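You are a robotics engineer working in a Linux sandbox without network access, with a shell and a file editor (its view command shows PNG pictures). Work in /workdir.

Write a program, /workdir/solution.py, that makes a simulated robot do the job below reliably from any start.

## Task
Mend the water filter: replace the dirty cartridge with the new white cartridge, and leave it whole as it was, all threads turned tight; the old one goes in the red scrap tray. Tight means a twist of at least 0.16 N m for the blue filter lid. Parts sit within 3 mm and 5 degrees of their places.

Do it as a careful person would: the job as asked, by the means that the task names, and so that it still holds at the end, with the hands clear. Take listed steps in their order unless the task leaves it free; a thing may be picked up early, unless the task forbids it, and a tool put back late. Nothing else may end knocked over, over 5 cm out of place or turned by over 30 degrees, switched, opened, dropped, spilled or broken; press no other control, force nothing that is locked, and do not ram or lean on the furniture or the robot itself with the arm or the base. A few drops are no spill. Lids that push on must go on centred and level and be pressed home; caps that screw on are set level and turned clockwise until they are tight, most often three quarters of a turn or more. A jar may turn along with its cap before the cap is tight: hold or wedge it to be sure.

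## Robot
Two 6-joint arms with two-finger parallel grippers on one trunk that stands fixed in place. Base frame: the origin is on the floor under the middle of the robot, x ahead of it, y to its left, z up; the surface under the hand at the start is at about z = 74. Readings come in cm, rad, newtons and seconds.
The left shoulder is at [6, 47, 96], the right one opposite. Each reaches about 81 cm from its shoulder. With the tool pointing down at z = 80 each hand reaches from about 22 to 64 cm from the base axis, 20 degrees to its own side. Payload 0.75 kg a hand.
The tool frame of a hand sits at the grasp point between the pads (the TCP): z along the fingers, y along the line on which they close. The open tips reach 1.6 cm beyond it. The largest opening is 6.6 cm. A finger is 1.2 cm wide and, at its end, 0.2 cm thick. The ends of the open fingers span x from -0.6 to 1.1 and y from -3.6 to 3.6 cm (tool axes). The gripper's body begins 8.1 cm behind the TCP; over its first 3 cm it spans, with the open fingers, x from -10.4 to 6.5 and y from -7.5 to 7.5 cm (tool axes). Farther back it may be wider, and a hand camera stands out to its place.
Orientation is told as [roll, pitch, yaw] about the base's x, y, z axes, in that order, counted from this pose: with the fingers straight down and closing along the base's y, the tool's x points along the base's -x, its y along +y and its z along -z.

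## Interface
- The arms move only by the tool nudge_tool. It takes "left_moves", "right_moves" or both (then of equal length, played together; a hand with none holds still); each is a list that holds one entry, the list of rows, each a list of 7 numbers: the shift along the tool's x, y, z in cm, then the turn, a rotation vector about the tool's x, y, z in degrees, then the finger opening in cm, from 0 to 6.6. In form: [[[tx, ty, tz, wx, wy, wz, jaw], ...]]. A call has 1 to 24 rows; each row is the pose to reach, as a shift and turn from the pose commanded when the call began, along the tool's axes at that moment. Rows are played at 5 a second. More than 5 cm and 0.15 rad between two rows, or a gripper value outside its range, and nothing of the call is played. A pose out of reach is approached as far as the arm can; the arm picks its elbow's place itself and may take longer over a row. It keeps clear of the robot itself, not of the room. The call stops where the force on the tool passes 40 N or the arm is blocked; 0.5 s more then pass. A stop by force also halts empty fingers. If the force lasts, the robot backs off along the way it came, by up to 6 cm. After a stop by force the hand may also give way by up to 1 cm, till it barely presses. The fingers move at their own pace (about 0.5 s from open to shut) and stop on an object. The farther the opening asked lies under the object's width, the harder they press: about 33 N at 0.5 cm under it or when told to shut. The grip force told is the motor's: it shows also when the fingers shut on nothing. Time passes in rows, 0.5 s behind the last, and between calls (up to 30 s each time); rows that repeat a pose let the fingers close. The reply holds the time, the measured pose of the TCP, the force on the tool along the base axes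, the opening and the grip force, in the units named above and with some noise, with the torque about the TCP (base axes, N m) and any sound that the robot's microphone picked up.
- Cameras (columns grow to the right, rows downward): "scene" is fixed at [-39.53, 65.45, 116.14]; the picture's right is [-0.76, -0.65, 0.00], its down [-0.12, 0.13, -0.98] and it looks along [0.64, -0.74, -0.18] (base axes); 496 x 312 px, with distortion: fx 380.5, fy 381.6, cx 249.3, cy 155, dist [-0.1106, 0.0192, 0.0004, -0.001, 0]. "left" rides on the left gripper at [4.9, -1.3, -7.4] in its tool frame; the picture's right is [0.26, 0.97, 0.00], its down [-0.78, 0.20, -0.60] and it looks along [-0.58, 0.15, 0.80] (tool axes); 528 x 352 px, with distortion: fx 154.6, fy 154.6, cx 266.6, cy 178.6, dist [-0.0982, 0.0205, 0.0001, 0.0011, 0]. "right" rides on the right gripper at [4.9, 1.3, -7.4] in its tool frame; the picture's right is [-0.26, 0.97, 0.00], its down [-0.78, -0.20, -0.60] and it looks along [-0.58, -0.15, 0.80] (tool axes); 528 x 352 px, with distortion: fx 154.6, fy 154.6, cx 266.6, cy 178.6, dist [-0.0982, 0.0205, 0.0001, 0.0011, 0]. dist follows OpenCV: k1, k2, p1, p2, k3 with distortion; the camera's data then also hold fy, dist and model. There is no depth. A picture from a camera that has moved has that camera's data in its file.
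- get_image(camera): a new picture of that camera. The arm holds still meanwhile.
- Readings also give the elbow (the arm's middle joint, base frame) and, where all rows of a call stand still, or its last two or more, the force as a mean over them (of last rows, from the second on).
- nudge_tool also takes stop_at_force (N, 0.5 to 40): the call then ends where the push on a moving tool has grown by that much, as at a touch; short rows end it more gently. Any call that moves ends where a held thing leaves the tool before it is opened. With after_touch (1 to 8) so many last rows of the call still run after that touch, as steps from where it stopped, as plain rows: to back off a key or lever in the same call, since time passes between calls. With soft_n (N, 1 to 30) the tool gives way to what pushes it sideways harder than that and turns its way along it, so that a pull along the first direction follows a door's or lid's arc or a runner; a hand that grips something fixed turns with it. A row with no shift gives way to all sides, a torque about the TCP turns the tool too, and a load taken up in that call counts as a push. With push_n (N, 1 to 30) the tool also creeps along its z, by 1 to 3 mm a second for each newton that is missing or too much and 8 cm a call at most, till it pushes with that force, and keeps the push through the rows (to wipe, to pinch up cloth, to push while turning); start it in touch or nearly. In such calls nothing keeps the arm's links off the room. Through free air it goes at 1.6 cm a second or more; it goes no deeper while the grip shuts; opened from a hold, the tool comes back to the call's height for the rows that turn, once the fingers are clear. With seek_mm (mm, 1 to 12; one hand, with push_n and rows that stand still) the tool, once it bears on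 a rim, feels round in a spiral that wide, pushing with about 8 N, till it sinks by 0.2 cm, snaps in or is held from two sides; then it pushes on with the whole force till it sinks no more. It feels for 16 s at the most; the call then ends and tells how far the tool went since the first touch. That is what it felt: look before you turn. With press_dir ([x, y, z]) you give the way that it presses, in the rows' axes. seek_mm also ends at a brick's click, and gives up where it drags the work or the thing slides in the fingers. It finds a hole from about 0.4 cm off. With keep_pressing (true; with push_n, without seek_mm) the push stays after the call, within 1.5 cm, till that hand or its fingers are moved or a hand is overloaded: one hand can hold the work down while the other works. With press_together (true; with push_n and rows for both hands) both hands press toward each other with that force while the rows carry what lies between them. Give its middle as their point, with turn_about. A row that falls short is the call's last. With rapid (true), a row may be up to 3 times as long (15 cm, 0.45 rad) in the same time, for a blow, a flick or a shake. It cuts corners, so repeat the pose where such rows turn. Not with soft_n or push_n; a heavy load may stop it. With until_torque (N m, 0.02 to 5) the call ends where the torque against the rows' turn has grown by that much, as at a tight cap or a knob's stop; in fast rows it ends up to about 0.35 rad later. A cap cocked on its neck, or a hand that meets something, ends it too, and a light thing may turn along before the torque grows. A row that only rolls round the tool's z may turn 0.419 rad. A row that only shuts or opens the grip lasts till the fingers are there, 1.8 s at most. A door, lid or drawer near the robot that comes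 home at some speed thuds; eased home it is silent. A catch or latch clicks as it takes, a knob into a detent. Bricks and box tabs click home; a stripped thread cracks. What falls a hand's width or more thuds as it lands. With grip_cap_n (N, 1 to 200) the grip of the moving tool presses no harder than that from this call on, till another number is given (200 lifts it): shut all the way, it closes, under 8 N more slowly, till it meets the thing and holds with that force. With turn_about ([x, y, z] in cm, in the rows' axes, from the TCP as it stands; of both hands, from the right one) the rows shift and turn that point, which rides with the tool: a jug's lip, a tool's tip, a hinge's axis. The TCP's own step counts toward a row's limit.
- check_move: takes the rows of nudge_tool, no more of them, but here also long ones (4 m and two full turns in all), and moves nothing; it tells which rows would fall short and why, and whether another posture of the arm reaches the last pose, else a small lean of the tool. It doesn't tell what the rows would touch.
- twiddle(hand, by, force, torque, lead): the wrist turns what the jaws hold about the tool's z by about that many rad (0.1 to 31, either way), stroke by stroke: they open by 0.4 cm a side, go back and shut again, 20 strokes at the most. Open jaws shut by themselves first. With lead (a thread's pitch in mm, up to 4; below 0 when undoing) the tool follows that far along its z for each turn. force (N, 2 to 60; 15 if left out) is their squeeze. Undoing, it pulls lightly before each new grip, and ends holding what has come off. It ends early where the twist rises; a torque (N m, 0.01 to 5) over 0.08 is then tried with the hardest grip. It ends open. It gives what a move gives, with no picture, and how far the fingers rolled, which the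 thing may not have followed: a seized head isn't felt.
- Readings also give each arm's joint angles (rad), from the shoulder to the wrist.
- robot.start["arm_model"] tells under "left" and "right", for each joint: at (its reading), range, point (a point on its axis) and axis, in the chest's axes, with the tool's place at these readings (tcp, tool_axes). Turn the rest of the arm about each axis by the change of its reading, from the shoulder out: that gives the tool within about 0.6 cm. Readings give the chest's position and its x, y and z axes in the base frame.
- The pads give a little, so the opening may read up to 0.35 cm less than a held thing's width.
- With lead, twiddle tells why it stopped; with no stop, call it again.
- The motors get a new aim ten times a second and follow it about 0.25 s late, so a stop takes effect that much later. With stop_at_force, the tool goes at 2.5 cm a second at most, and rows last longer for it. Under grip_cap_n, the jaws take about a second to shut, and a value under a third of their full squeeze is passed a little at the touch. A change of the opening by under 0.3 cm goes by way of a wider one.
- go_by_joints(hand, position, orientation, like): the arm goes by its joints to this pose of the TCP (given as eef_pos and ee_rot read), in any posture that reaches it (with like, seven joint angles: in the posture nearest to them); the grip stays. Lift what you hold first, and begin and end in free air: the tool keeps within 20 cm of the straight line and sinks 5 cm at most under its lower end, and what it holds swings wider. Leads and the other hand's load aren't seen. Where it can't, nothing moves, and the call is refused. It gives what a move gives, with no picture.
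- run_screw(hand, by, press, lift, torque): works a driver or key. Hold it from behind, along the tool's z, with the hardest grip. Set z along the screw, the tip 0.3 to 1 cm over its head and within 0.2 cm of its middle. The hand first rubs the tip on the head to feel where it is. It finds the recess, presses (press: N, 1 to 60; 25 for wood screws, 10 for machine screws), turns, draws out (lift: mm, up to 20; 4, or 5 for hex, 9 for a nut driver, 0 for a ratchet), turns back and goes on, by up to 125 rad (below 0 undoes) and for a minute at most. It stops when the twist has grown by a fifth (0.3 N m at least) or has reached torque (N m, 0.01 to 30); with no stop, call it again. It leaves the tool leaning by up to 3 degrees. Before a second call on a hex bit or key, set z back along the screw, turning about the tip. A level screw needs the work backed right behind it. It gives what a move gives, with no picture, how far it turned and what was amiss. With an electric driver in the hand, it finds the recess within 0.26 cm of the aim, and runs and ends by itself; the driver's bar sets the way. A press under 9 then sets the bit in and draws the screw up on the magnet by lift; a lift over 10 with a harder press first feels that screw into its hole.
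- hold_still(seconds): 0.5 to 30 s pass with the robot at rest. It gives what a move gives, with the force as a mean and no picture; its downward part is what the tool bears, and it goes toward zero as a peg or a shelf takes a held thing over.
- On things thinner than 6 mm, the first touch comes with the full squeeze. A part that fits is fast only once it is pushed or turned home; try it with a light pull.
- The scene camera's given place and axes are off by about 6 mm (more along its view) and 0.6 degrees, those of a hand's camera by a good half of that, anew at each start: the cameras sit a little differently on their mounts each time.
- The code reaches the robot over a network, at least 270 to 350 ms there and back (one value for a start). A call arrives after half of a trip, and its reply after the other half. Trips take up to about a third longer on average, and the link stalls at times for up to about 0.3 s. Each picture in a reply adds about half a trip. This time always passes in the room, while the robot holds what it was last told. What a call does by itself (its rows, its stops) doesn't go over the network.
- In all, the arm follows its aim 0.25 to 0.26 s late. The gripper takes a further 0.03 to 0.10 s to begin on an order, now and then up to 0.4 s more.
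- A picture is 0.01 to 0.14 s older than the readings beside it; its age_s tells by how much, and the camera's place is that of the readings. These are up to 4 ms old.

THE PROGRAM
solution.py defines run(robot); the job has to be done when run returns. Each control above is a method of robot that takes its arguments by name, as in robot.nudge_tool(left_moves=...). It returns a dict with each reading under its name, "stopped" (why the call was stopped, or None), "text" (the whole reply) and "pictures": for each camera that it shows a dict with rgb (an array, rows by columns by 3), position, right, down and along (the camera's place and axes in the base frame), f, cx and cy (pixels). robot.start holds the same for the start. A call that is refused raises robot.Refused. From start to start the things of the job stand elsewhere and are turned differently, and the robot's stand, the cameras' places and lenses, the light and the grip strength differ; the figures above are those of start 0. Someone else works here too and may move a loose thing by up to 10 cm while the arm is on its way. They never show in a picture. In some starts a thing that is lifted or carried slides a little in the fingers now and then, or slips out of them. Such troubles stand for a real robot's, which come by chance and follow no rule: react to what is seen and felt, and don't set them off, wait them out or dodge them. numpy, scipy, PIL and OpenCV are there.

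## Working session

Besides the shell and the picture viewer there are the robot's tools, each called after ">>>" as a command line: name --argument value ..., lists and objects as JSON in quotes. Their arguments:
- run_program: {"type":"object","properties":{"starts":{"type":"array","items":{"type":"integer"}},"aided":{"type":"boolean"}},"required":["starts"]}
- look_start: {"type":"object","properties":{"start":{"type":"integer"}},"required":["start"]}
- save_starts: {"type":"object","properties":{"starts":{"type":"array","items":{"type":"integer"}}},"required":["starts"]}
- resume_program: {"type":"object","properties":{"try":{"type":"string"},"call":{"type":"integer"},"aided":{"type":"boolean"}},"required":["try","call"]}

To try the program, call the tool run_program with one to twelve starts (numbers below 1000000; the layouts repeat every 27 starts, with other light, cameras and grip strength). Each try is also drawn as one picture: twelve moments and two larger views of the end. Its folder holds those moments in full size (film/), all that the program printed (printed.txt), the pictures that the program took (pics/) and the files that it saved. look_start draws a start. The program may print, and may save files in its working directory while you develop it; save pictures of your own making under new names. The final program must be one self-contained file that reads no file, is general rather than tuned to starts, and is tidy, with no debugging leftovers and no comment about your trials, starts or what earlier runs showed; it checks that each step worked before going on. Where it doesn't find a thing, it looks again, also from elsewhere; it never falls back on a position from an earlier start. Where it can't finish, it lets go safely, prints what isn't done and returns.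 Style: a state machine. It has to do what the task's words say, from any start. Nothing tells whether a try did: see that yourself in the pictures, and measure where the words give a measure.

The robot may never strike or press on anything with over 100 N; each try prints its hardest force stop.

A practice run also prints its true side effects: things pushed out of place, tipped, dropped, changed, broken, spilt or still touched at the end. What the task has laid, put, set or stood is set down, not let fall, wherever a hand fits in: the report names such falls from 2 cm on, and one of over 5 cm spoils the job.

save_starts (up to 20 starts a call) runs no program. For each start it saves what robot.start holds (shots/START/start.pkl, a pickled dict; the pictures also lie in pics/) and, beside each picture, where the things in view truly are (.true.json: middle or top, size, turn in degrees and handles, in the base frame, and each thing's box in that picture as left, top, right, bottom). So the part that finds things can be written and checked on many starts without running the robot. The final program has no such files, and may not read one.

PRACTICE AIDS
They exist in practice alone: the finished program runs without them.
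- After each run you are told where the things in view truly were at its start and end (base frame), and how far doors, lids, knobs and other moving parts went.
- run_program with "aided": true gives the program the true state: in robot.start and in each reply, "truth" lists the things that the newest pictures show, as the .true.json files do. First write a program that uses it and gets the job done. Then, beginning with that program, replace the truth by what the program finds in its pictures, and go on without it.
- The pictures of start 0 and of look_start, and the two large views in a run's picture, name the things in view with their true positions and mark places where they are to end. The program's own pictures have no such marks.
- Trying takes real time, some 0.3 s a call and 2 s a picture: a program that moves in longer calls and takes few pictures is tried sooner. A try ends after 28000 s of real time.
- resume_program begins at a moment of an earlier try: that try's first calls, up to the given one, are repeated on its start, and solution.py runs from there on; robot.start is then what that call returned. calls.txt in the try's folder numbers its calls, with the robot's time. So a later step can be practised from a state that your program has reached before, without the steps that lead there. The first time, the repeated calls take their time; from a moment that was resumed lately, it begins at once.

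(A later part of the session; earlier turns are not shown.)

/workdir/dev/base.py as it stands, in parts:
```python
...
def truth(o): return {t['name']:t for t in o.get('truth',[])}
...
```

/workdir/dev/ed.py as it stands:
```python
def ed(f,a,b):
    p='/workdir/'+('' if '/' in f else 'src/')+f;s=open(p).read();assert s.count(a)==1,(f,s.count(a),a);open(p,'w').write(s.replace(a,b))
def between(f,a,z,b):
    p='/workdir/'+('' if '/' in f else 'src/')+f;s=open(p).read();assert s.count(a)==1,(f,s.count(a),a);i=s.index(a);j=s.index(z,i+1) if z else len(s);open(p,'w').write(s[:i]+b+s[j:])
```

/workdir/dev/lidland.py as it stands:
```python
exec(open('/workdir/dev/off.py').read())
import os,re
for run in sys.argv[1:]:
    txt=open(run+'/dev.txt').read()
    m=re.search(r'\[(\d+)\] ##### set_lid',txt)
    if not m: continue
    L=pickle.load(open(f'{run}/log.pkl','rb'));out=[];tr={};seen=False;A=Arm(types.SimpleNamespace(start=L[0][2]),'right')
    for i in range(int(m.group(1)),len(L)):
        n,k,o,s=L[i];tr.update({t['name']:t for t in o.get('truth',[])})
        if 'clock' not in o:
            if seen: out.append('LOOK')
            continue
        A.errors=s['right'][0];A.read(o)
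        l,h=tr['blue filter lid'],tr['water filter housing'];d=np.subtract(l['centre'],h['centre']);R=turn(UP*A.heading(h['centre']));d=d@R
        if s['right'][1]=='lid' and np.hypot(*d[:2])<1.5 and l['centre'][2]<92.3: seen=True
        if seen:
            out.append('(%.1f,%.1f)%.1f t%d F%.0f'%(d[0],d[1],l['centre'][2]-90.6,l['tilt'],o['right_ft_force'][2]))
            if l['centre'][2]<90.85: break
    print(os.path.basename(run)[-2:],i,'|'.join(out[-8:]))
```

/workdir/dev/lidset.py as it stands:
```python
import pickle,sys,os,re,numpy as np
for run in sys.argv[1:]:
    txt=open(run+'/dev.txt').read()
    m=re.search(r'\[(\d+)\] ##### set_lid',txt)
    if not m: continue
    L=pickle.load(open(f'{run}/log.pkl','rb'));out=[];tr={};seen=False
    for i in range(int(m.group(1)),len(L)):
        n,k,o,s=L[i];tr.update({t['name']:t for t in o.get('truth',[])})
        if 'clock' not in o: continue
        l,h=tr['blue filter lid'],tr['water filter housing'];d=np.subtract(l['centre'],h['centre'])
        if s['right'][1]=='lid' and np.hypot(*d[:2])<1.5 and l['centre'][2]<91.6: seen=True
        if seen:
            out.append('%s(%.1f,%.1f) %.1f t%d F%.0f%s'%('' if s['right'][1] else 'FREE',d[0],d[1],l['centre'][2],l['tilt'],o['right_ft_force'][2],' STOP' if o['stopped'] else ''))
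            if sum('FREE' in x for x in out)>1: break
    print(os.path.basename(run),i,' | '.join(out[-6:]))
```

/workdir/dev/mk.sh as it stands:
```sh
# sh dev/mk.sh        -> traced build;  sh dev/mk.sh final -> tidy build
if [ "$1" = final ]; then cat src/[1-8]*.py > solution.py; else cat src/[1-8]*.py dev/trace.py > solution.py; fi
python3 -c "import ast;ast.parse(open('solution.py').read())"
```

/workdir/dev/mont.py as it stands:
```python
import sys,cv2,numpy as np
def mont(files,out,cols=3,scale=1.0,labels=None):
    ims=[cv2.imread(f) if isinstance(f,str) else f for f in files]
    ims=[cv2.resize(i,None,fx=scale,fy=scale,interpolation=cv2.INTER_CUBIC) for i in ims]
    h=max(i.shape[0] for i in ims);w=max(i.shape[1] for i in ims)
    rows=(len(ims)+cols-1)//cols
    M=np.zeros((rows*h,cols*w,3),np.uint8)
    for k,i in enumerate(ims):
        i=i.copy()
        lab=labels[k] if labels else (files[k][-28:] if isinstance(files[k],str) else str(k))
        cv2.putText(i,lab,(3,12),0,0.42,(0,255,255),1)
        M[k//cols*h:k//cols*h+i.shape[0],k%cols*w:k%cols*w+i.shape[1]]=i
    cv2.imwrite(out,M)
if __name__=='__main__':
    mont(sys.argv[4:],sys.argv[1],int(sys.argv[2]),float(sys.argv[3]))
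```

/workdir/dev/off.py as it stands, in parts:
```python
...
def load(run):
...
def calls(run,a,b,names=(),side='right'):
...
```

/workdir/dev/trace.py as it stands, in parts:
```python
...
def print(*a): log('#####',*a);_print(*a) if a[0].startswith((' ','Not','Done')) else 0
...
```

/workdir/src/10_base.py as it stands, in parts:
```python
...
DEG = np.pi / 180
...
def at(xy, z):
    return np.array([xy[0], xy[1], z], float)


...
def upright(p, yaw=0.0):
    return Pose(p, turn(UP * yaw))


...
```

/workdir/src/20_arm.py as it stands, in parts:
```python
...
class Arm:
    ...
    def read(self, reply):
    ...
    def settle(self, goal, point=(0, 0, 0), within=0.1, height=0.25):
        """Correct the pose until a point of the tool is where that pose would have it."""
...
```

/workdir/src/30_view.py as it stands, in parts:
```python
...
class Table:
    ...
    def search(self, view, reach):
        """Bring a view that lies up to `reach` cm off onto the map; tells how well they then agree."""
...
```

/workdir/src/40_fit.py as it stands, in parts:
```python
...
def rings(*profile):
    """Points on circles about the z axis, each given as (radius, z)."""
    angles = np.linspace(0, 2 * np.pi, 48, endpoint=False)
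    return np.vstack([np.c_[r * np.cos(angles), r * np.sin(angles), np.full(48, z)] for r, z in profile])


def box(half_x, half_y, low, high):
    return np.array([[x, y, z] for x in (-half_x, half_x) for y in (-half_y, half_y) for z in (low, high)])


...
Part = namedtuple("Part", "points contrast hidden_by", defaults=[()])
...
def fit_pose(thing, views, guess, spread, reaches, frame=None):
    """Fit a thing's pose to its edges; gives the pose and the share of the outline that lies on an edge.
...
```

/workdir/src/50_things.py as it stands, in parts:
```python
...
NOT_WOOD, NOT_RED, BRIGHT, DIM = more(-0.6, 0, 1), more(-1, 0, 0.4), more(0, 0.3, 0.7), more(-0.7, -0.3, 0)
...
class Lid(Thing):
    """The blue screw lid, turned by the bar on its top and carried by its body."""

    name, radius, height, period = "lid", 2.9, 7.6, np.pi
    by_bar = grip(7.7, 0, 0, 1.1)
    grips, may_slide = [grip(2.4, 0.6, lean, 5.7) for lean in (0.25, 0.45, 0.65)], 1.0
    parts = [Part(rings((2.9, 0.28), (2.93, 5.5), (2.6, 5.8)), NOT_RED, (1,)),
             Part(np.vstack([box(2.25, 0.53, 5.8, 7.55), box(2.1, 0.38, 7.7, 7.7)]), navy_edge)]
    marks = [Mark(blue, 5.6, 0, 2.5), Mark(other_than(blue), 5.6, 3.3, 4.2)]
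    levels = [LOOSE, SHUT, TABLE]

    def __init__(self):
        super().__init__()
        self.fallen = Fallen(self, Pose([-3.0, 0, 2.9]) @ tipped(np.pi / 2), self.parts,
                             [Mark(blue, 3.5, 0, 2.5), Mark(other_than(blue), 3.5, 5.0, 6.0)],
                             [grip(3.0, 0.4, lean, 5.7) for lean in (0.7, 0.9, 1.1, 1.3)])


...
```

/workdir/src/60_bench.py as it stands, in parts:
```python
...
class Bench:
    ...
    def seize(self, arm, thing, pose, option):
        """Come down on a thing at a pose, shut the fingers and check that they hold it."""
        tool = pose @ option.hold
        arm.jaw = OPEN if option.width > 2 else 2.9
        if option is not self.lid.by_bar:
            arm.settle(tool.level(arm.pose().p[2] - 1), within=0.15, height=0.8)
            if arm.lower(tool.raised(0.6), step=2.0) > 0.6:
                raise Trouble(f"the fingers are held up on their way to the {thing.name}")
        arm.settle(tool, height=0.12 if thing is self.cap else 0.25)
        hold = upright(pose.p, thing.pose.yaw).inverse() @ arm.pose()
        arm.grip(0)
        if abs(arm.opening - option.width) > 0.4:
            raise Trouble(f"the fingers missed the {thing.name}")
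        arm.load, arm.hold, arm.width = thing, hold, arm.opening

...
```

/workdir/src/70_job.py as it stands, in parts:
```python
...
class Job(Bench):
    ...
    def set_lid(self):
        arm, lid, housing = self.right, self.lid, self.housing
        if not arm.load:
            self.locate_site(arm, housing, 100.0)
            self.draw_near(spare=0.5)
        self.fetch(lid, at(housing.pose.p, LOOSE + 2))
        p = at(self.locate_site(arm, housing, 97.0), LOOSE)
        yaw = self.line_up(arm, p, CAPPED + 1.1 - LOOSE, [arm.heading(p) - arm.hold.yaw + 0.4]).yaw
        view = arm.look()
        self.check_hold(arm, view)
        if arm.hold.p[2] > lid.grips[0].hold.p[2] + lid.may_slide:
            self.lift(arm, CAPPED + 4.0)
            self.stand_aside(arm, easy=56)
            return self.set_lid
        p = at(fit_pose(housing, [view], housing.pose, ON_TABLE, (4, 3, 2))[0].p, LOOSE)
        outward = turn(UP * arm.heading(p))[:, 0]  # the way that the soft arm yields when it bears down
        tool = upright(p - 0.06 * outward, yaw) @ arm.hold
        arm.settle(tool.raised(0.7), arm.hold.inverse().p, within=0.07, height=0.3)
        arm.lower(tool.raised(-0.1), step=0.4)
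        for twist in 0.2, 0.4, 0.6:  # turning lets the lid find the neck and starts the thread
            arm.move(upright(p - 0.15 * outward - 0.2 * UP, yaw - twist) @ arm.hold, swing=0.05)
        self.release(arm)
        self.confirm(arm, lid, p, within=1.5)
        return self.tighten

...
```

>>> run_program --starts '[58,61,63,66]' --aided true

```text
start 58: the program ran to its end; ended at 633 s after 387 calls; force stops 0; side effects: none; picture: runs/024_start58/film.png
truly, at the start (base frame, cm): water filter housing middle [50.2, -18.8, 80.5], turned -111.0 degrees; white cartridge middle [55.7, 5.5, 80.1], turned -85.0 degrees; blue filter lid middle [50.2, -18.8, 89.7], turned -111.0 degrees; dirty cartridge middle [50.2, -18.8, 83.7], turned -111.0 degrees; scrap tray top [44.0, -37.0, 74.4], turned -90.0 degrees; cap holder middle [35.0, -3.0, 75.1], turned -90.0 degrees; red scrap tray middle [44.0, -37.0, 75.5], turned -90.0 degrees; brown pizza box lid flap middle [45.5, 21.2, 74.1], turned to 0.0 degrees (shut 90.0, open 0.0); brown pizza box right lid wing middle [34.2, 32.7, 74.1], turned to 0.0 degrees (shut 90.0, open 0.0)
truly, at the end (base frame, cm): water filter housing middle [50.3, -18.7, 80.5], turned -110.0 degrees; white cartridge middle [50.3, -18.7, 83.7], turned -104.0 degrees; blue filter lid middle [50.3, -18.7, 89.7], turned -43.0 degrees; dirty cartridge middle [45.5, -37.0, 80.5], turned -128.0 degrees; scrap tray top [44.0, -37.0, 74.4], turned -90.0 degrees; red scrap tray middle [44.0, -37.0, 75.5], turned -90.0 degrees; brown pizza box right lid wing middle [34.2, 32.7, 74.1], turned to 0.0 degrees (shut 90.0, open 0.0); brown pizza box right back ear middle [33.2, 45.4, 74.1], turned to 0.0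 degrees (shut 90.0, open 0.0); brown pizza box lid middle [45.5, 33.0, 74.1], turned to 0.0 degrees (shut 90.0, open 0.0); brown pizza box back wall middle [45.5, 45.3, 74.1], turned to -0.0 degrees (shut 90.0, open 0.0); brown pizza box right side middle [33.2, 58.2, 74.1], turned to 0.0 degrees (shut 90.0, open 0.0); brown pizza box lid flap middle [45.5, 21.2, 74.1], turned to 0.0 degrees (shut 90.0, open 0.0); brown pizza box middle [45.5, 58.2, 74.1], turned 180.0 degrees; brown pizza box left lid wing middle [56.8, 32.7, 74.1], turned to 0.0 degrees (shut 90.0, open 0.0); brown pizza box left back ear middle [57.8, 45.4, 74.1], turned to 0.0 degrees (shut 90.0, open 0.0); brown pizza box left side middle [57.8, 58.2, 74.1], turned to 0.0 degrees (shut 90.0, open 0.0)
truly, parts that move: brown pizza box lid flap turns from 90 (shut) to 0 (open) degrees: 0 at the start, 0 to 0 on the way, 0 at the end; brown pizza box right lid wing turns from 90 (shut) to 0 (open) degrees: 0 at the start, 0 to 0 on the way, 0 at the end; brown pizza box lid turns from 90 (shut) to 0 (open) degrees: 0 at the start, 0 to 0 on the way, 0 at the end; brown pizza box left lid wing turns from 90 (shut) to 0 (open) degrees: 0 at the start, 0 to 0 on the way, 0 at the end; brown pizza box back wall turns from 90 (shut) to 0 (open) degrees: -0 at the start, -0 to -0 on the way, -0 at the end; brown pizza box right back ear turns from 90 (shut) to 0 (open) degrees: 0 at the start, 0 to 0 on the way, 0 at the end; brown pizza box left back ear turns from 90 (shut) to 0 (open) degrees: 0 at the start, 0 to 0 on the way, 0 at the end; brown pizza box right side turns from 90 (shut) to 0 (open) degrees: 0 at the start, 0 to 0 on the way, 0 at the end

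start 61: the program ran to its end; ended at 883 s after 512 calls; force stops 0; side effects: none; picture: runs/024_start61/film.png
truly, at the start (base frame, cm): water filter housing middle [48.3, -12.0, 80.5], turned -98.0 degrees; white cartridge middle [58.2, 6.7, 80.1], turned -96.0 degrees; blue filter lid middle [48.3, -12.0, 89.7], turned -98.0 degrees; dirty cartridge middle [48.3, -12.0, 83.7], turned -98.0 degrees; scrap tray top [54.0, -32.0, 74.4], turned -90.0 degrees; cap holder middle [45.0, 2.0, 75.1], turned -90.0 degrees; red scrap tray middle [54.0, -32.0, 75.5], turned -90.0 degrees; brown pizza box lid flap middle [55.5, 26.2, 74.1], turned to 0.0 degrees (shut 90.0, open 0.0); brown pizza box right lid wing middle [44.2, 37.7, 74.1], turned to 0.0 degrees (shut 90.0, open 0.0)
truly, at the end (base frame, cm): water filter housing middle [46.4, -11.9, 80.5], turned -105.0 degrees; white cartridge middle [46.3, -11.8, 83.7], turned -120.0 degrees; blue filter lid middle [46.4, -11.9, 89.7], turned -68.0 degrees; dirty cartridge middle [54.0, -32.0, 80.5], turned 180.0 degrees; scrap tray top [54.0, -32.0, 74.4], turned -90.0 degrees; brown pizza box right lid wing middle [44.2, 37.7, 74.1], turned to 0.0 degrees (shut 90.0, open 0.0); brown pizza box right back ear middle [43.2, 50.4, 74.1], turned to 0.0 degrees (shut 90.0, open 0.0); red scrap tray middle [54.0, -32.0, 75.5], turned -90.0 degrees; brown pizza box lid middle [55.5, 38.0, 74.1], turned to 0.0 degrees (shut 90.0, open 0.0); brown pizza box lid flap middle [55.5, 26.2, 74.1], turned to 0.0 degrees (shut 90.0, open 0.0); brown pizza box back wall middle [55.5, 50.3, 74.1], turned to -0.0 degrees (shut 90.0, open 0.0); brown pizza box right side middle [43.2, 63.2, 74.1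], turned to 0.0 degrees (shut 90.0, open 0.0)
truly, parts that move: brown pizza box lid flap turns from 90 (shut) to 0 (open) degrees: 0 at the start, 0 to 0 on the way, 0 at the end; brown pizza box right lid wing turns from 90 (shut) to 0 (open) degrees: 0 at the start, 0 to 0 on the way, 0 at the end; brown pizza box lid turns from 90 (shut) to 0 (open) degrees: 0 at the start, 0 to 0 on the way, 0 at the end; brown pizza box left lid wing turns from 90 (shut) to 0 (open) degrees: 0 at the start, 0 to 0 on the way, 0 at the end; brown pizza box back wall turns from 90 (shut) to 0 (open) degrees: -0 at the start, -0 to -0 on the way, -0 at the end; brown pizza box right back ear turns from 90 (shut) to 0 (open) degrees: 0 at the start, 0 to 0 on the way, 0 at the end; brown pizza box right side turns from 90 (shut) to 0 (open) degrees: 0 at the start, 0 to 0 on the way, 0 at the end
  the left hand cannot get at the new cartridge
  the right hand does not come to rest at [ 46.  -12.1  93.9]

start 63: the program ran to its end; ended at 754 s after 446 calls; force stops 0; side effects: none; picture: runs/024_start63/film.png
truly, at the start (base frame, cm): water filter housing middle [37.7, -18.8, 80.5], turned -72.0 degrees; white cartridge middle [54.2, 13.6, 80.1], turned -83.0 degrees; blue filter lid middle [37.7, -18.8, 89.7], turned -72.0 degrees; dirty cartridge middle [37.7, -18.8, 83.7], turned -72.0 degrees; scrap tray top [44.0, -37.0, 74.4], turned -90.0 degrees; cap holder middle [35.0, -3.0, 75.1], turned -90.0 degrees; red scrap tray middle [44.0, -37.0, 75.5], turned -90.0 degrees; brown pizza box lid flap middle [45.5, 21.2, 74.1], turned to 0.0 degrees (shut 90.0, open 0.0); brown pizza box right lid wing middle [34.2, 32.7, 74.1], turned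 to 0.0 degrees (shut 90.0, open 0.0)
truly, at the end (base frame, cm): water filter housing middle [37.4, -18.6, 80.5], turned -70.0 degrees; white cartridge middle [37.4, -18.6, 83.7], turned -103.0 degrees; yellow centring cap middle [37.4, -18.6, 90.1], turned -6.0 degrees; blue filter lid middle [37.4, -18.6, 89.7], turned -174.0 degrees; dirty cartridge middle [44.2, -36.9, 80.5], turned -79.0 degrees; scrap tray top [44.0, -37.0, 74.4], turned -90.0 degrees; red scrap tray middle [44.0, -37.0, 75.5], turned -90.0 degrees; brown pizza box right lid wing middle [34.2, 32.7, 74.1], turned to 0.0 degrees (shut 90.0, open 0.0); brown pizza box right back ear middle [33.2, 45.4, 74.1], turned to 0.0 degrees (shut 90.0, open 0.0); brown pizza box lid middle [45.5, 33.0, 74.1], turned to 0.0 degrees (shut 90.0, open 0.0); brown pizza box back wall middle [45.5, 45.3, 74.1], turned to -0.0 degrees (shut 90.0, open 0.0); brown pizza box lid flap middle [45.5, 21.2, 74.1], turned to 0.0 degrees (shut 90.0, open 0.0); brown pizza box left lid wing middle [56.8, 32.7, 74.1], turned to 0.0 degrees (shut 90.0, open 0.0); brown pizza box middle [45.5, 58.2, 74.1], turned 180.0 degrees; brown pizza box left back ear middle [57.8, 45.4, 74.1], turned to 0.0 degrees (shut 90.0, open 0.0); brown pizza box left side middle [57.8, 58.2, 74.1], turned to 0.0 degrees (shut 90.0, open 0.0)
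truly, parts that move: brown pizza box lid flap turns from 90 (shut) to 0 (open) degrees: 0 at the start, 0 to 0 on the way, 0 at the end; brown pizza box right lid wing turns from 90 (shut) to 0 (open) degrees: 0 at the start, 0 to 0 on the way, 0 at the end; brown pizza box lid turns from 90 (shut) to 0 (open) degrees: 0 at the start, 0 to 0 on the way, 0 at the end; brown pizza box left lid wing turns from 90 (shut) to 0 (open) degrees: 0 at the start, 0 to 0 on the way, 0 at the end; brown pizza box back wall turns from 90 (shut) to 0 (open) degrees: -0 at the start, -0 to -0 on the way, -0 at the end; brown pizza box right back ear turns from 90 (shut) to 0 (open) degrees: 0 at the start, 0 to 0 on the way, 0 at the end; brown pizza box left back ear turns from 90 (shut) to 0 (open) degrees: 0 at the start, 0 to 0 on the way, 0 at the end; brown pizza box left side turns from 90 (shut) to 0 (open) degrees: 0 at the start, 0 to 0 on the way, 0 at the end
  the centring cap is not to be seen

start 66: the program ran to its end; ended at 708 s after 417 calls; force stops 0; side effects: none; picture: runs/024_start66/film.png
truly, at the start (base frame, cm): water filter housing middle [48.2, -15.7, 80.5], turned -83.0 degrees; white cartridge middle [39.4, 10.1, 80.1], turned -40.0 degrees; blue filter lid middle [48.2, -15.7, 89.7], turned -83.0 degrees; dirty cartridge middle [48.2, -15.7, 83.7], turned -83.0 degrees; scrap tray top [39.0, -37.0, 74.4], turned -90.0 degrees; cap holder middle [30.0, -3.0, 75.1], turned -90.0 degrees; brown pizza box lid flap middle [40.5, 21.2, 74.1], turned to 0.0 degrees (shut 90.0, open 0.0); red scrap tray middle [39.0, -37.0, 75.5], turned -90.0 degrees; brown pizza box right lid wing middle [29.2, 32.7, 74.1], turned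 to 0.0 degrees (shut 90.0, open 0.0); brown pizza box lid middle [40.5, 33.0, 74.1], turned to 0.0 degrees (shut 90.0, open 0.0)
truly, at the end (base frame, cm): water filter housing middle [47.9, -15.6, 80.5], turned -81.0 degrees; white cartridge middle [47.9, -15.6, 83.7], turned -66.0 degrees; blue filter lid middle [47.9, -15.6, 89.7], turned -154.0 degrees; dirty cartridge middle [39.2, -37.1, 80.5], turned -103.0 degrees; scrap tray top [39.0, -37.0, 74.4], turned -90.0 degrees; red scrap tray middle [39.0, -37.0, 75.5], turned -90.0 degrees; brown pizza box right lid wing middle [29.2, 32.7, 74.1], turned to 0.0 degrees (shut 90.0, open 0.0); brown pizza box right back ear middle [28.2, 45.4, 74.1], turned to 0.0 degrees (shut 90.0, open 0.0); brown pizza box lid middle [40.5, 33.0, 74.1], turned to 0.0 degrees (shut 90.0, open 0.0); brown pizza box back wall middle [40.5, 45.3, 74.1], turned to -0.0 degrees (shut 90.0, open 0.0); brown pizza box lid flap middle [40.5, 21.2, 74.1], turned to 0.0 degrees (shut 90.0, open 0.0); brown pizza box left lid wing middle [51.8, 32.7, 74.1], turned to 0.0 degrees (shut 90.0, open 0.0); brown pizza box right side middle [28.2, 58.2, 74.1], turned to 0.0 degrees (shut 90.0, open 0.0); brown pizza box middle [40.5, 58.2, 74.1], turned 180.0 degrees; brown pizza box left back ear middle [52.8, 45.4, 74.1], turned to 0.0 degrees (shut 90.0, open 0.0); brown pizza box left side middle [52.8, 58.2, 74.1], turned to 0.0 degrees (shut 90.0, open 0.0)
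truly, parts that move: brown pizza box lid flap turns from 90 (shut) to 0 (open) degrees: 0 at the start, 0 to 0 on the way, 0 at the end; brown pizza box right lid wing turns from 90 (shut) to 0 (open) degrees: 0 at the start, 0 to 0 on the way, 0 at the end; brown pizza box lid turns from 90 (shut) to 0 (open) degrees: 0 at the start, 0 to 0 on the way, 0 at the end; brown pizza box left lid wing turns from 90 (shut) to 0 (open) degrees: 0 at the start, 0 to 0 on the way, 0 at the end; brown pizza box back wall turns from 90 (shut) to 0 (open) degrees: -0 at the start, -0 to -0 on the way, -0 at the end; brown pizza box right back ear turns from 90 (shut) to 0 (open) degrees: 0 at the start, 0 to 0 on the way, 0 at the end; brown pizza box left back ear turns from 90 (shut) to 0 (open) degrees: 0 at the start, 0 to 0 on the way, 0 at the end; brown pizza box right side turns from 90 (shut) to 0 (open) degrees: 0 at the start, 0 to 0 on the way, 0 at the end
  the old cartridge is not to be seen
```

```bash
cd /workdir && cp -r src old/src_024; grep -c SHOVED runs/024*/dev.txt | tr '\n' ' '; python3 dev/lidset.py runs/024* | cut -c1-180; python3 dev/lidland.py runs/024*; sed -n '/##### tighten/,$p' runs/024_start61/dev.txt | grep -m1 -B9 -A1 "come to rest" | sed 's/  */ /g' | cut -c1-160; grep "find scrap" runs/024_start58/dev.txt; grep -A8 "put_back" runs/024_start61/dev.txt | cut -c1-150
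```

```text
runs/024_start58/dev.txt:4 runs/024_start61/dev.txt:6 runs/024_start63/dev.txt:8 runs/024_start66/dev.txt:6 024_start58 316 (0.0,0.0) 90.6 t0 F12 | (0.0,0.0) 90.6 t0 F4 | (0.0,0.0) 90.6 t0 F4 | (0.0,0.0) 90.6 t0 F2 | FREE(0.0,0.0) 90.6 t0 F-1 | FREE(0.0,0.0) 90.6 t0 F-6
024_start61 373 (0.0,0.3) 90.8 t0 F7 | (0.1,0.4) 90.7 t3 F5 | (0.0,0.0) 90.6 t0 F0 | (0.0,0.0) 90.6 t0 F4 | FREE(0.0,0.0) 90.6 t0 F0 | FREE(0.0,0.0) 90.6 t0 F-4
024_start63 370 (0.2,0.2) 90.8 t0 F12 | (0.4,0.1) 90.8 t0 F2 | (0.1,0.2) 90.8 t1 F6 | (0.0,0.0) 90.6 t0 F5 | FREE(0.0,0.0) 90.6 t0 F-1 | FREE(0.0,0.0) 90.6 t0 F-4
024_start66 342 (0.0,0.0) 90.6 t0 F15 | (0.0,0.0) 90.6 t0 F8 | (0.0,0.0) 90.6 t0 F4 | (0.0,0.0) 90.6 t0 F5 | FREE(0.0,0.0) 90.6 t0 F-0 | FREE(0.0,0.0) 90.6 t0 F-4
58 311 (0.0,-0.1)0.5 t1 F-4|(0.3,-0.2)0.8 t1 F-5|(0.3,-0.2)1.1 t1 F-2|(0.1,0.0)1.1 t1 F1|(0.1,-0.1)1.0 t1 F1|(0.2,-0.1)0.6 t1 F2|(0.3,-0.2)0.3 t1 F3|(0.0,0.0)0.0 t0 F12
61 368 (0.0,0.0)1.1 t0 F3|LOOK|(-0.0,0.1)0.5 t0 F2|(0.1,0.2)0.3 t1 F5|(0.2,0.2)0.2 t0 F7
63 365 (0.2,0.2)1.4 t0 F4|LOOK|(0.2,0.2)0.8 t0 F3|(0.2,0.1)0.7 t0 F0|(0.2,0.1)0.6 t0 F-1|(0.3,0.0)0.2 t0 F12
66 336 (0.2,-0.3)0.9 t0 F3|LOOK|(0.2,-0.1)0.6 t0 F3|(0.1,0.0)0.6 t0 F-1|(0.1,0.1)0.2 t0 F2
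[385] measure lid [ 46.77 -13.04 86.47] y97 t0.3 | err [-0.44 -0.03 -0.33] y-82.0 t0 [0.81, 0.82]
[389] seize n4 r [ 46.59 -12.66 94.49] y97 l0.7 Fz-0 Tz-0.01 j1.09 hold [-0.08 -0.05 7.83] lid[47.1, -13.0, 90.6] y-83.0 t1
[390] roll 180 r [ 46.42 -12.75 94.22] y-82 l0.7 Fz20 Tz0.08 j1.09 lid[46.7, -12.2, 90.5] y98.0 t0 hou[46.7, -12.2, 80.5] y-103.0 t0
[393] release n3 r [ 46.58 -12.59 96.62] y-83 l1.0 Fz-3 Tz0.02 j6.58
[395] measure lid [ 46.18 -12.17 86.36] y99 t0.4 | err [-0.41 -0.05 -0.34] y98.0 t0 [0.26, 0.78]
[402] seize n7 r [ 46.13 -11.97 94.15] y99 l0.5 Fz8 Tz0.01 j1.12 hold [-0.11 -0.12 7.78] lid[46.6, -12.1, 90.5] y98.0 t0
[403] roll 180 r [ 46.25 -12.44 94.03] y-80 l0.6 Fz8 Tz0.09 j1.12 lid[46.6, -12.0, 90.3] y-80.0 t0 hou[46.5, -12.1, 80.5] y-104.0 t0
[406] release n3 r [ 45.08 -11.29 96.41] y-80 l1.9 Fz-4 Tz0.03 j6.61
[408] measure lid [ 46.06 -12.14 86.24] y104 t0.3 | err [-0.45 -0.02 -0.26] y-75.0 t0 [0.73, 0.85]
[420] ##### the right hand does not come to rest at [ 46. -12.1 93.9]
[420] ##### recover
[29] find scrap tray [ 43.83 -36.53  74.  ] y90 t0.0 | err [-0.17  0.47 -0.  ] y-90.0 t0 [0.86]
[169] find scrap tray [ 45.27 -36.54  74.  ] y90 t0.0 | err [1.27 0.46 0.  ] y-90.0 t0 [0.77]
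[510] ##### put_back
[510] ##### withdraw
[512] END hou[46.4, -11.9, 80.5] y-105.0 t0 lid[46.4, -11.9, 89.7] y-68.0 t0 cen[46.5, -12.1, 90.1] y-101.0 t0 cap[44.8, 1.7, 75.1] y-90.0 t0 scr[54.0
```

```bash
cd /workdir && python3 - <<'E' | sed 's/  */ /g; s/array//; s/\[ /[/g' | cut -c1-200
exec(open('/workdir/dev/off.py').read())
calls('024_start61',403,420,['lid'])
E
grep -E "seize.*hou|##### " runs/024_start61/dev.txt | sed 's/  */ /g' | cut -c1-130 | grep -B1 seize
```

```text
403 nudge 675.1 {'push_n': 8, 'until_torque': 0.22} (24, ([0., 0., 0., 0., 0., 180., 0.])) [46.25 -12.44 94.03] y-80 l0.6 F[-0.4, -8.9, 8.5] T0.09 j1.12 [([46.6, -12.0, 90.3], -80.0, 0)]
404 nudge 676.7 {} (4, ([-0. , -0.01, -0.8 , 0. , 0. , 0. , 1.79])) [45.39 -11.53 94.13] y-80 l1.4 F[-5.9, -7.0, -2.2] T0.02 j1.88 [([46.3, -12.0, 90.4], -75.0, 1)]
405 nudge 678.2 {} (3, ([0.07, -0. , -2.98, -0.64, 0.38, -0.02, 1.79])) [45.14 -11.36 96.1 ] y-80 l1.8 F[-6.1, -5.5, -3.6] T0.02 j1.82 [([46.5, -12.1, 90.3], -75.0, 0)]
406 nudge 679.9 {} (3, ([0. , 0. , 0. , 0. , 0. , 0. , 6.6])) [45.08 -11.29 96.41] y-80 l1.9 F[-8.4, -7.0, -3.7] T0.03 j6.61 [([46.5, -12.1, 90.3], -75.0, 0)]
407 nudge 685.4 {} (23, ([-1.54, 0.96, 0.37, 0.66, -2.89, -179.78, 6.6 ])) [46.36 -12.45 95.22] y100 l0.9 F[2.2, 3.2, -1.0] T0.02 j6.61 [([46.5, -12.1, 90.3], -75.0, 0)]
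408 get_i None {'camera': 'right'} None [46.36 -12.45 95.22] y100 l0.9 FNone T0.02 j6.61 [([46.5, -12.1, 90.3], -75.0, 0)]
409 nudge 687.3 {} (2, ([-0.58, 0.3 , 1.3 , 0.87, -0.44, -5.02, 2.9 ])) [46.32 -12.28 94.02] y105 l0.2 F[11.7, 8.3, 4.6] T0.00 j2.88 [([46.5, -12.1, 90.3], -74.0, 0)]
410 nudge 688.4 {} (1, ([-0.24, 0.22, 0.08, -0.14, -0.21, 0.28, 2.9 ])) [46.3 -12.28 94.02] y105 l0.5 F[11.4, 7.5, 5.7] T0.05 j2.88 [([46.5, -12.1, 90.3], -74.0, 0)]
411 nudge 689.4 {} (1, ([-0.25, 0.15, 1.23, -1.49, 0.47, 0.12, 2.9 ])) [45.71 -11.7 94.04] y105 l0.1 F[-9.8, -9.7, -2.1] T0.02 j2.91 [([46.5, -12.1, 90.3], -74.0, 0)]
412 nudge 690.5 {} (1, ([0.54, -0.13, 0.34, -0.23, 0.18, 0.05, 2.9 ])) [45.76 -11.66 94. ] y105 l0.5 F[5.0, 6.2, 13.7] T-0.04 j2.91 [([46.5, -12.1, 90.3], -74.0, 0)]
413 nudge 691.6 {} (1, ([0.45, -0.28, -0.12, 0.07, 0.27, 0.22, 2.9 ])) [45.76 -11.69 94.01] y105 l0.6 F[-6.3, -1.6, 3.4] T-0.02 j2.88 [([46.5, -12.1, 90.3], -74.0, 0)]
414 nudge 692.7 {} (1, ([0.49, -0.17, 0.07, -0.07, 0.6 , 0.81, 2.9 ])) [46.21 -12.37 94. ] y104 l0.1 F[-6.4, -2.8, 2.6] T0.05 j2.88 [([46.5, -12.1, 90.3], -81.0, 0)]
415 nudge 694.0 {} (1, ([-0.34, 0.02, 0.06, 0.24, -0.23, 0. , 2.9 ])) [46.35 -12.39 93.97] y104 l0.2 F[1.0, 1.2, 13.7] T0.00 j2.83 [([46.5, -12.1, 90.3], -81.0, 0)]
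416 nudge 695.1 {} (1, ([-0.36, 0.25, -1.22, 1.12, -0.74, -0.86, 2.9 ])) [46.34 -12.41 93.99] y104 l0.2 F[6.5, 5.5, 6.8] T-0.05 j2.83 [([46.5, -12.1, 90.3], -81.0, 0)]
417 nudge 696.2 {} (1, ([-0.37, 0.2 , 0.05, -0.09, -0.23, -0.51, 2.9 ])) [46.34 -12.38 93.99] y104 l0.3 F[10.1, 5.3, 8.5] T-0.01 j2.91 [([46.5, -12.1, 90.3], -81.0, 0)]
418 nudge 697.3 {} (1, ([-0.34, 0.21, 0.06, -0.26, -0.22, 0.21, 2.9 ])) [46.3 -12.35 94. ] y104 l0.5 F[5.9, 0.1, 4.6] T0.06 j2.88 [([46.5, -12.1, 90.3], -82.0, 0)]
419 nudge 698.4 {} (1, ([-0.26, 0.27, 0.91, -1.35, 0.14, 0.01, 2.9 ])) [45.75 -11.73 93.99] y105 l0.2 F[6.6, 2.3, 9.5] T0.02 j2.91 [([46.5, -12.1, 90.3], -84.0, 0)]
420 nudge 699.5 {} (1, ([0.46, -0.23, 0.25, -0.19, 0.34, -0.05, 2.9 ])) [45.75 -11.75 93.98] y105 l0.3 F[-5.8, -4.8, 3.6] T-0.03 j2.94 [([46.5, -12.1, 90.3], -83.0, 0)]
[29] ##### unscrew
[40] seize n5 r [ 47.77 -12.22 90.23] y40 l25.5 Fz6 Tz-0.16 j5.80 hold [-0.15 0.13 16.33] hou[48.3, -12.0, 80.5] y-98.0 t0
```

```bash
cd /workdir && cat > dev/lidmeas.py <<'E'
exec(open('/workdir/dev/off.py').read())
import re,os
D=[]
for run in sorted(glob.glob('runs/022*'))[:9]:
    L,J,V=load(os.path.basename(run))
    for m in list(re.finditer(r'\[(\d+)\] measure lid \[(.*?)\] y(\S+)',open(run+'/dev.txt').read())):
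        v=V[int(m.group(1))];D.append((v,upright(at(np.array(m.group(2).split(),float),v.truth['blue filter lid']['centre'][2]-3.8),float(m.group(3))*DEG)))
print(D[-1][0].truth['blue filter lid'])
T=Lid()
def model(r0,z0,r1,z1,r2,z2,bx,by,bz): return [Part(rings((r0,z0),(r1,z1),(r2,z2)),NOT_RED,(1,)),Part(np.vstack([box(bx,by,z2,bz-.15),box(bx-.15,by-.15,bz,bz)]),navy_edge)]
for m in eval(sys.argv[1]):
    T.parts=model(*m);R=[]
    for v,g in D[::2]:
        P,s=fit_pose(T,[v],g,(.5,.5,.5,.01,.01,.05),(4,2,2));R.append((P.p[2]-g.p[2],s,v.p[2]-g.p[2]))
    R=np.array(R);print(m,R.mean(0),R.std(0),R.min(0),R.max(0))
E
python3 dev/lidmeas.py "[(2.9,.28,2.93,5.5,2.6,5.8,2.25,.53,7.7),(2.87,.28,2.87,5.5,2.6,5.8,2.25,.53,7.6),(2.87,.1,2.88,5.3,2.55,5.6,2.25,.53,7.6),(2.9,.1,2.9,5.25,2.6,5.55,2.22,.53,7.55)]"
```

```text
{'name': 'blue filter lid', 'centre': [37.9, -18.7, 89.7], 'size': [5.9, 5.9, 7.6], 'yaw': -47.0, 'tilt': 0, 'foot_top_z': [85.9, 93.5]}
(2.9, 0.28, 2.93, 5.5, 2.6, 5.8, 2.25, 0.53, 7.7) [-0.32  0.76 17.25] [0.09 0.05 0.88] [-0.47  0.58 15.54] [ 0.03  0.93 19.38]
(2.87, 0.28, 2.87, 5.5, 2.6, 5.8, 2.25, 0.53, 7.6) [-0.1   0.76 17.25] [0.09 0.06 0.88] [-0.25  0.53 15.54] [ 0.25  0.91 19.38]
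(2.87, 0.1, 2.88, 5.3, 2.55, 5.6, 2.25, 0.53, 7.6) [ 0.03  0.74 17.25] [0.08 0.05 0.88] [-0.11  0.64 15.54] [ 0.23  0.85 19.38]
(2.9, 0.1, 2.9, 5.25, 2.6, 5.55, 2.22, 0.53, 7.55) [ 0.02  0.76 17.25] [0.08 0.05 0.88] [-0.13  0.65 15.54] [ 0.26  0.88 19.38]
```

```bash
cd /workdir && python3 - <<'E'
exec(open('dev/ed.py').read())
T='50_things.py';B='60_bench.py';J='70_job.py'
ed(T,'(2.9, 0.28), (2.93, 5.5), (2.6, 5.8)','(2.9, 0.1), (2.9, 5.25), (2.6, 5.55)')
ed(T,'box(2.25, 0.53, 5.8, 7.55), box(2.1, 0.38, 7.7, 7.7)','box(2.22, 0.53, 5.55, 7.4), box(2.07, 0.38, 7.55, 7.55)')
ed(J,'p - 0.06 * outward','p - 0.13 * outward')
ed(J,'p - 0.15 * outward','p - 0.18 * outward')
ed(B,'''        arm.settle(tool, height=0.12 if thing is self.cap else 0.25)
''','''        arm.settle(tool, within=0.16 if option is self.lid.by_bar else 0.1, height=0.12 if thing is self.cap else 0.25)
''')
E
export OMP_NUM_THREADS=1 OPENBLAS_NUM_THREADS=1; python3 dev/holdeval.py lid 5; for n in "centring cap" "old cartridge" "new cartridge" "housing"; do cat runs/022*/dev.txt | grep "measure $n \[" | python3 -c "
import sys,re,numpy as np
z=[float(re.search(r'err \[(.*?)\]',l).group(1).split()[2]) for l in sys.stdin];print('$n',len(z),np.percentile(z,[0,10,50,90,100]).round(2) if z else 0)"; done; cat runs/022*/dev.txt | grep -c "NOT THERE"; cat runs/022*/dev.txt | grep "NOT " | sed 's/^\[[0-9]*\] //; s/\[.*//' | sort | uniq -c
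```

```text
258 fail 0 x y z dtilt dlean: mean [-0.06  0.07  0.19  0.05  0.15] sd [0.11 0.12 0.12 0.88 0.51] 39s
('016_start44', 109) [ 0.17  0.16 -0.15 -2.76 -0.03  4.    0.42]
('016_start48', 288) [ 0.06  0.07  0.4   0.58 -0.09  0.   -0.01]
('016_start48', 292) [-0.15 -0.06  0.45 -0.09 -0.12  2.    0.03]
('016_start48', 295) [-0.28 -0.05  0.39 -0.01 -0.08  3.    0.12]
('016_start49', 110) [-0.2   0.02  0.39  0.22 -0.03  0.   -0.21]
centring cap 24 [-0.28 -0.17 -0.1   0.08  0.13]
old cartridge 12 [-0.17 -0.17 -0.12 -0.02  0.  ]
new cartridge 18 [-0.13 -0.12 -0.06  0.07  0.17]
housing 12 [-0.3  -0.25 -0.15 -0.04  0.03]
0
```

```bash
cd /workdir && python3 - <<'E'
exec(open('dev/ed.py').read())
T='50_things.py';B='60_bench.py';J='70_job.py'
ed(T,'(2.9, 0.1), (2.9, 5.25), (2.6, 5.55)','(2.9, 0.2), (2.9, 5.35), (2.6, 5.65)')
ed(T,'box(2.22, 0.53, 5.55, 7.4), box(2.07, 0.38, 7.55, 7.55)','box(2.22, 0.53, 5.65, 7.5), box(2.07, 0.38, 7.65, 7.65)')
E
sh dev/mk.sh; awk 'length>120' solution.py | grep -v "^def \|hook(\|LOG\|NAMES\|ex=\|if t:\|P=A\|t=TRUTH" | cut -c1-60
```

```text
                votes += weight * sample(np.dstack([tint(*cv
```

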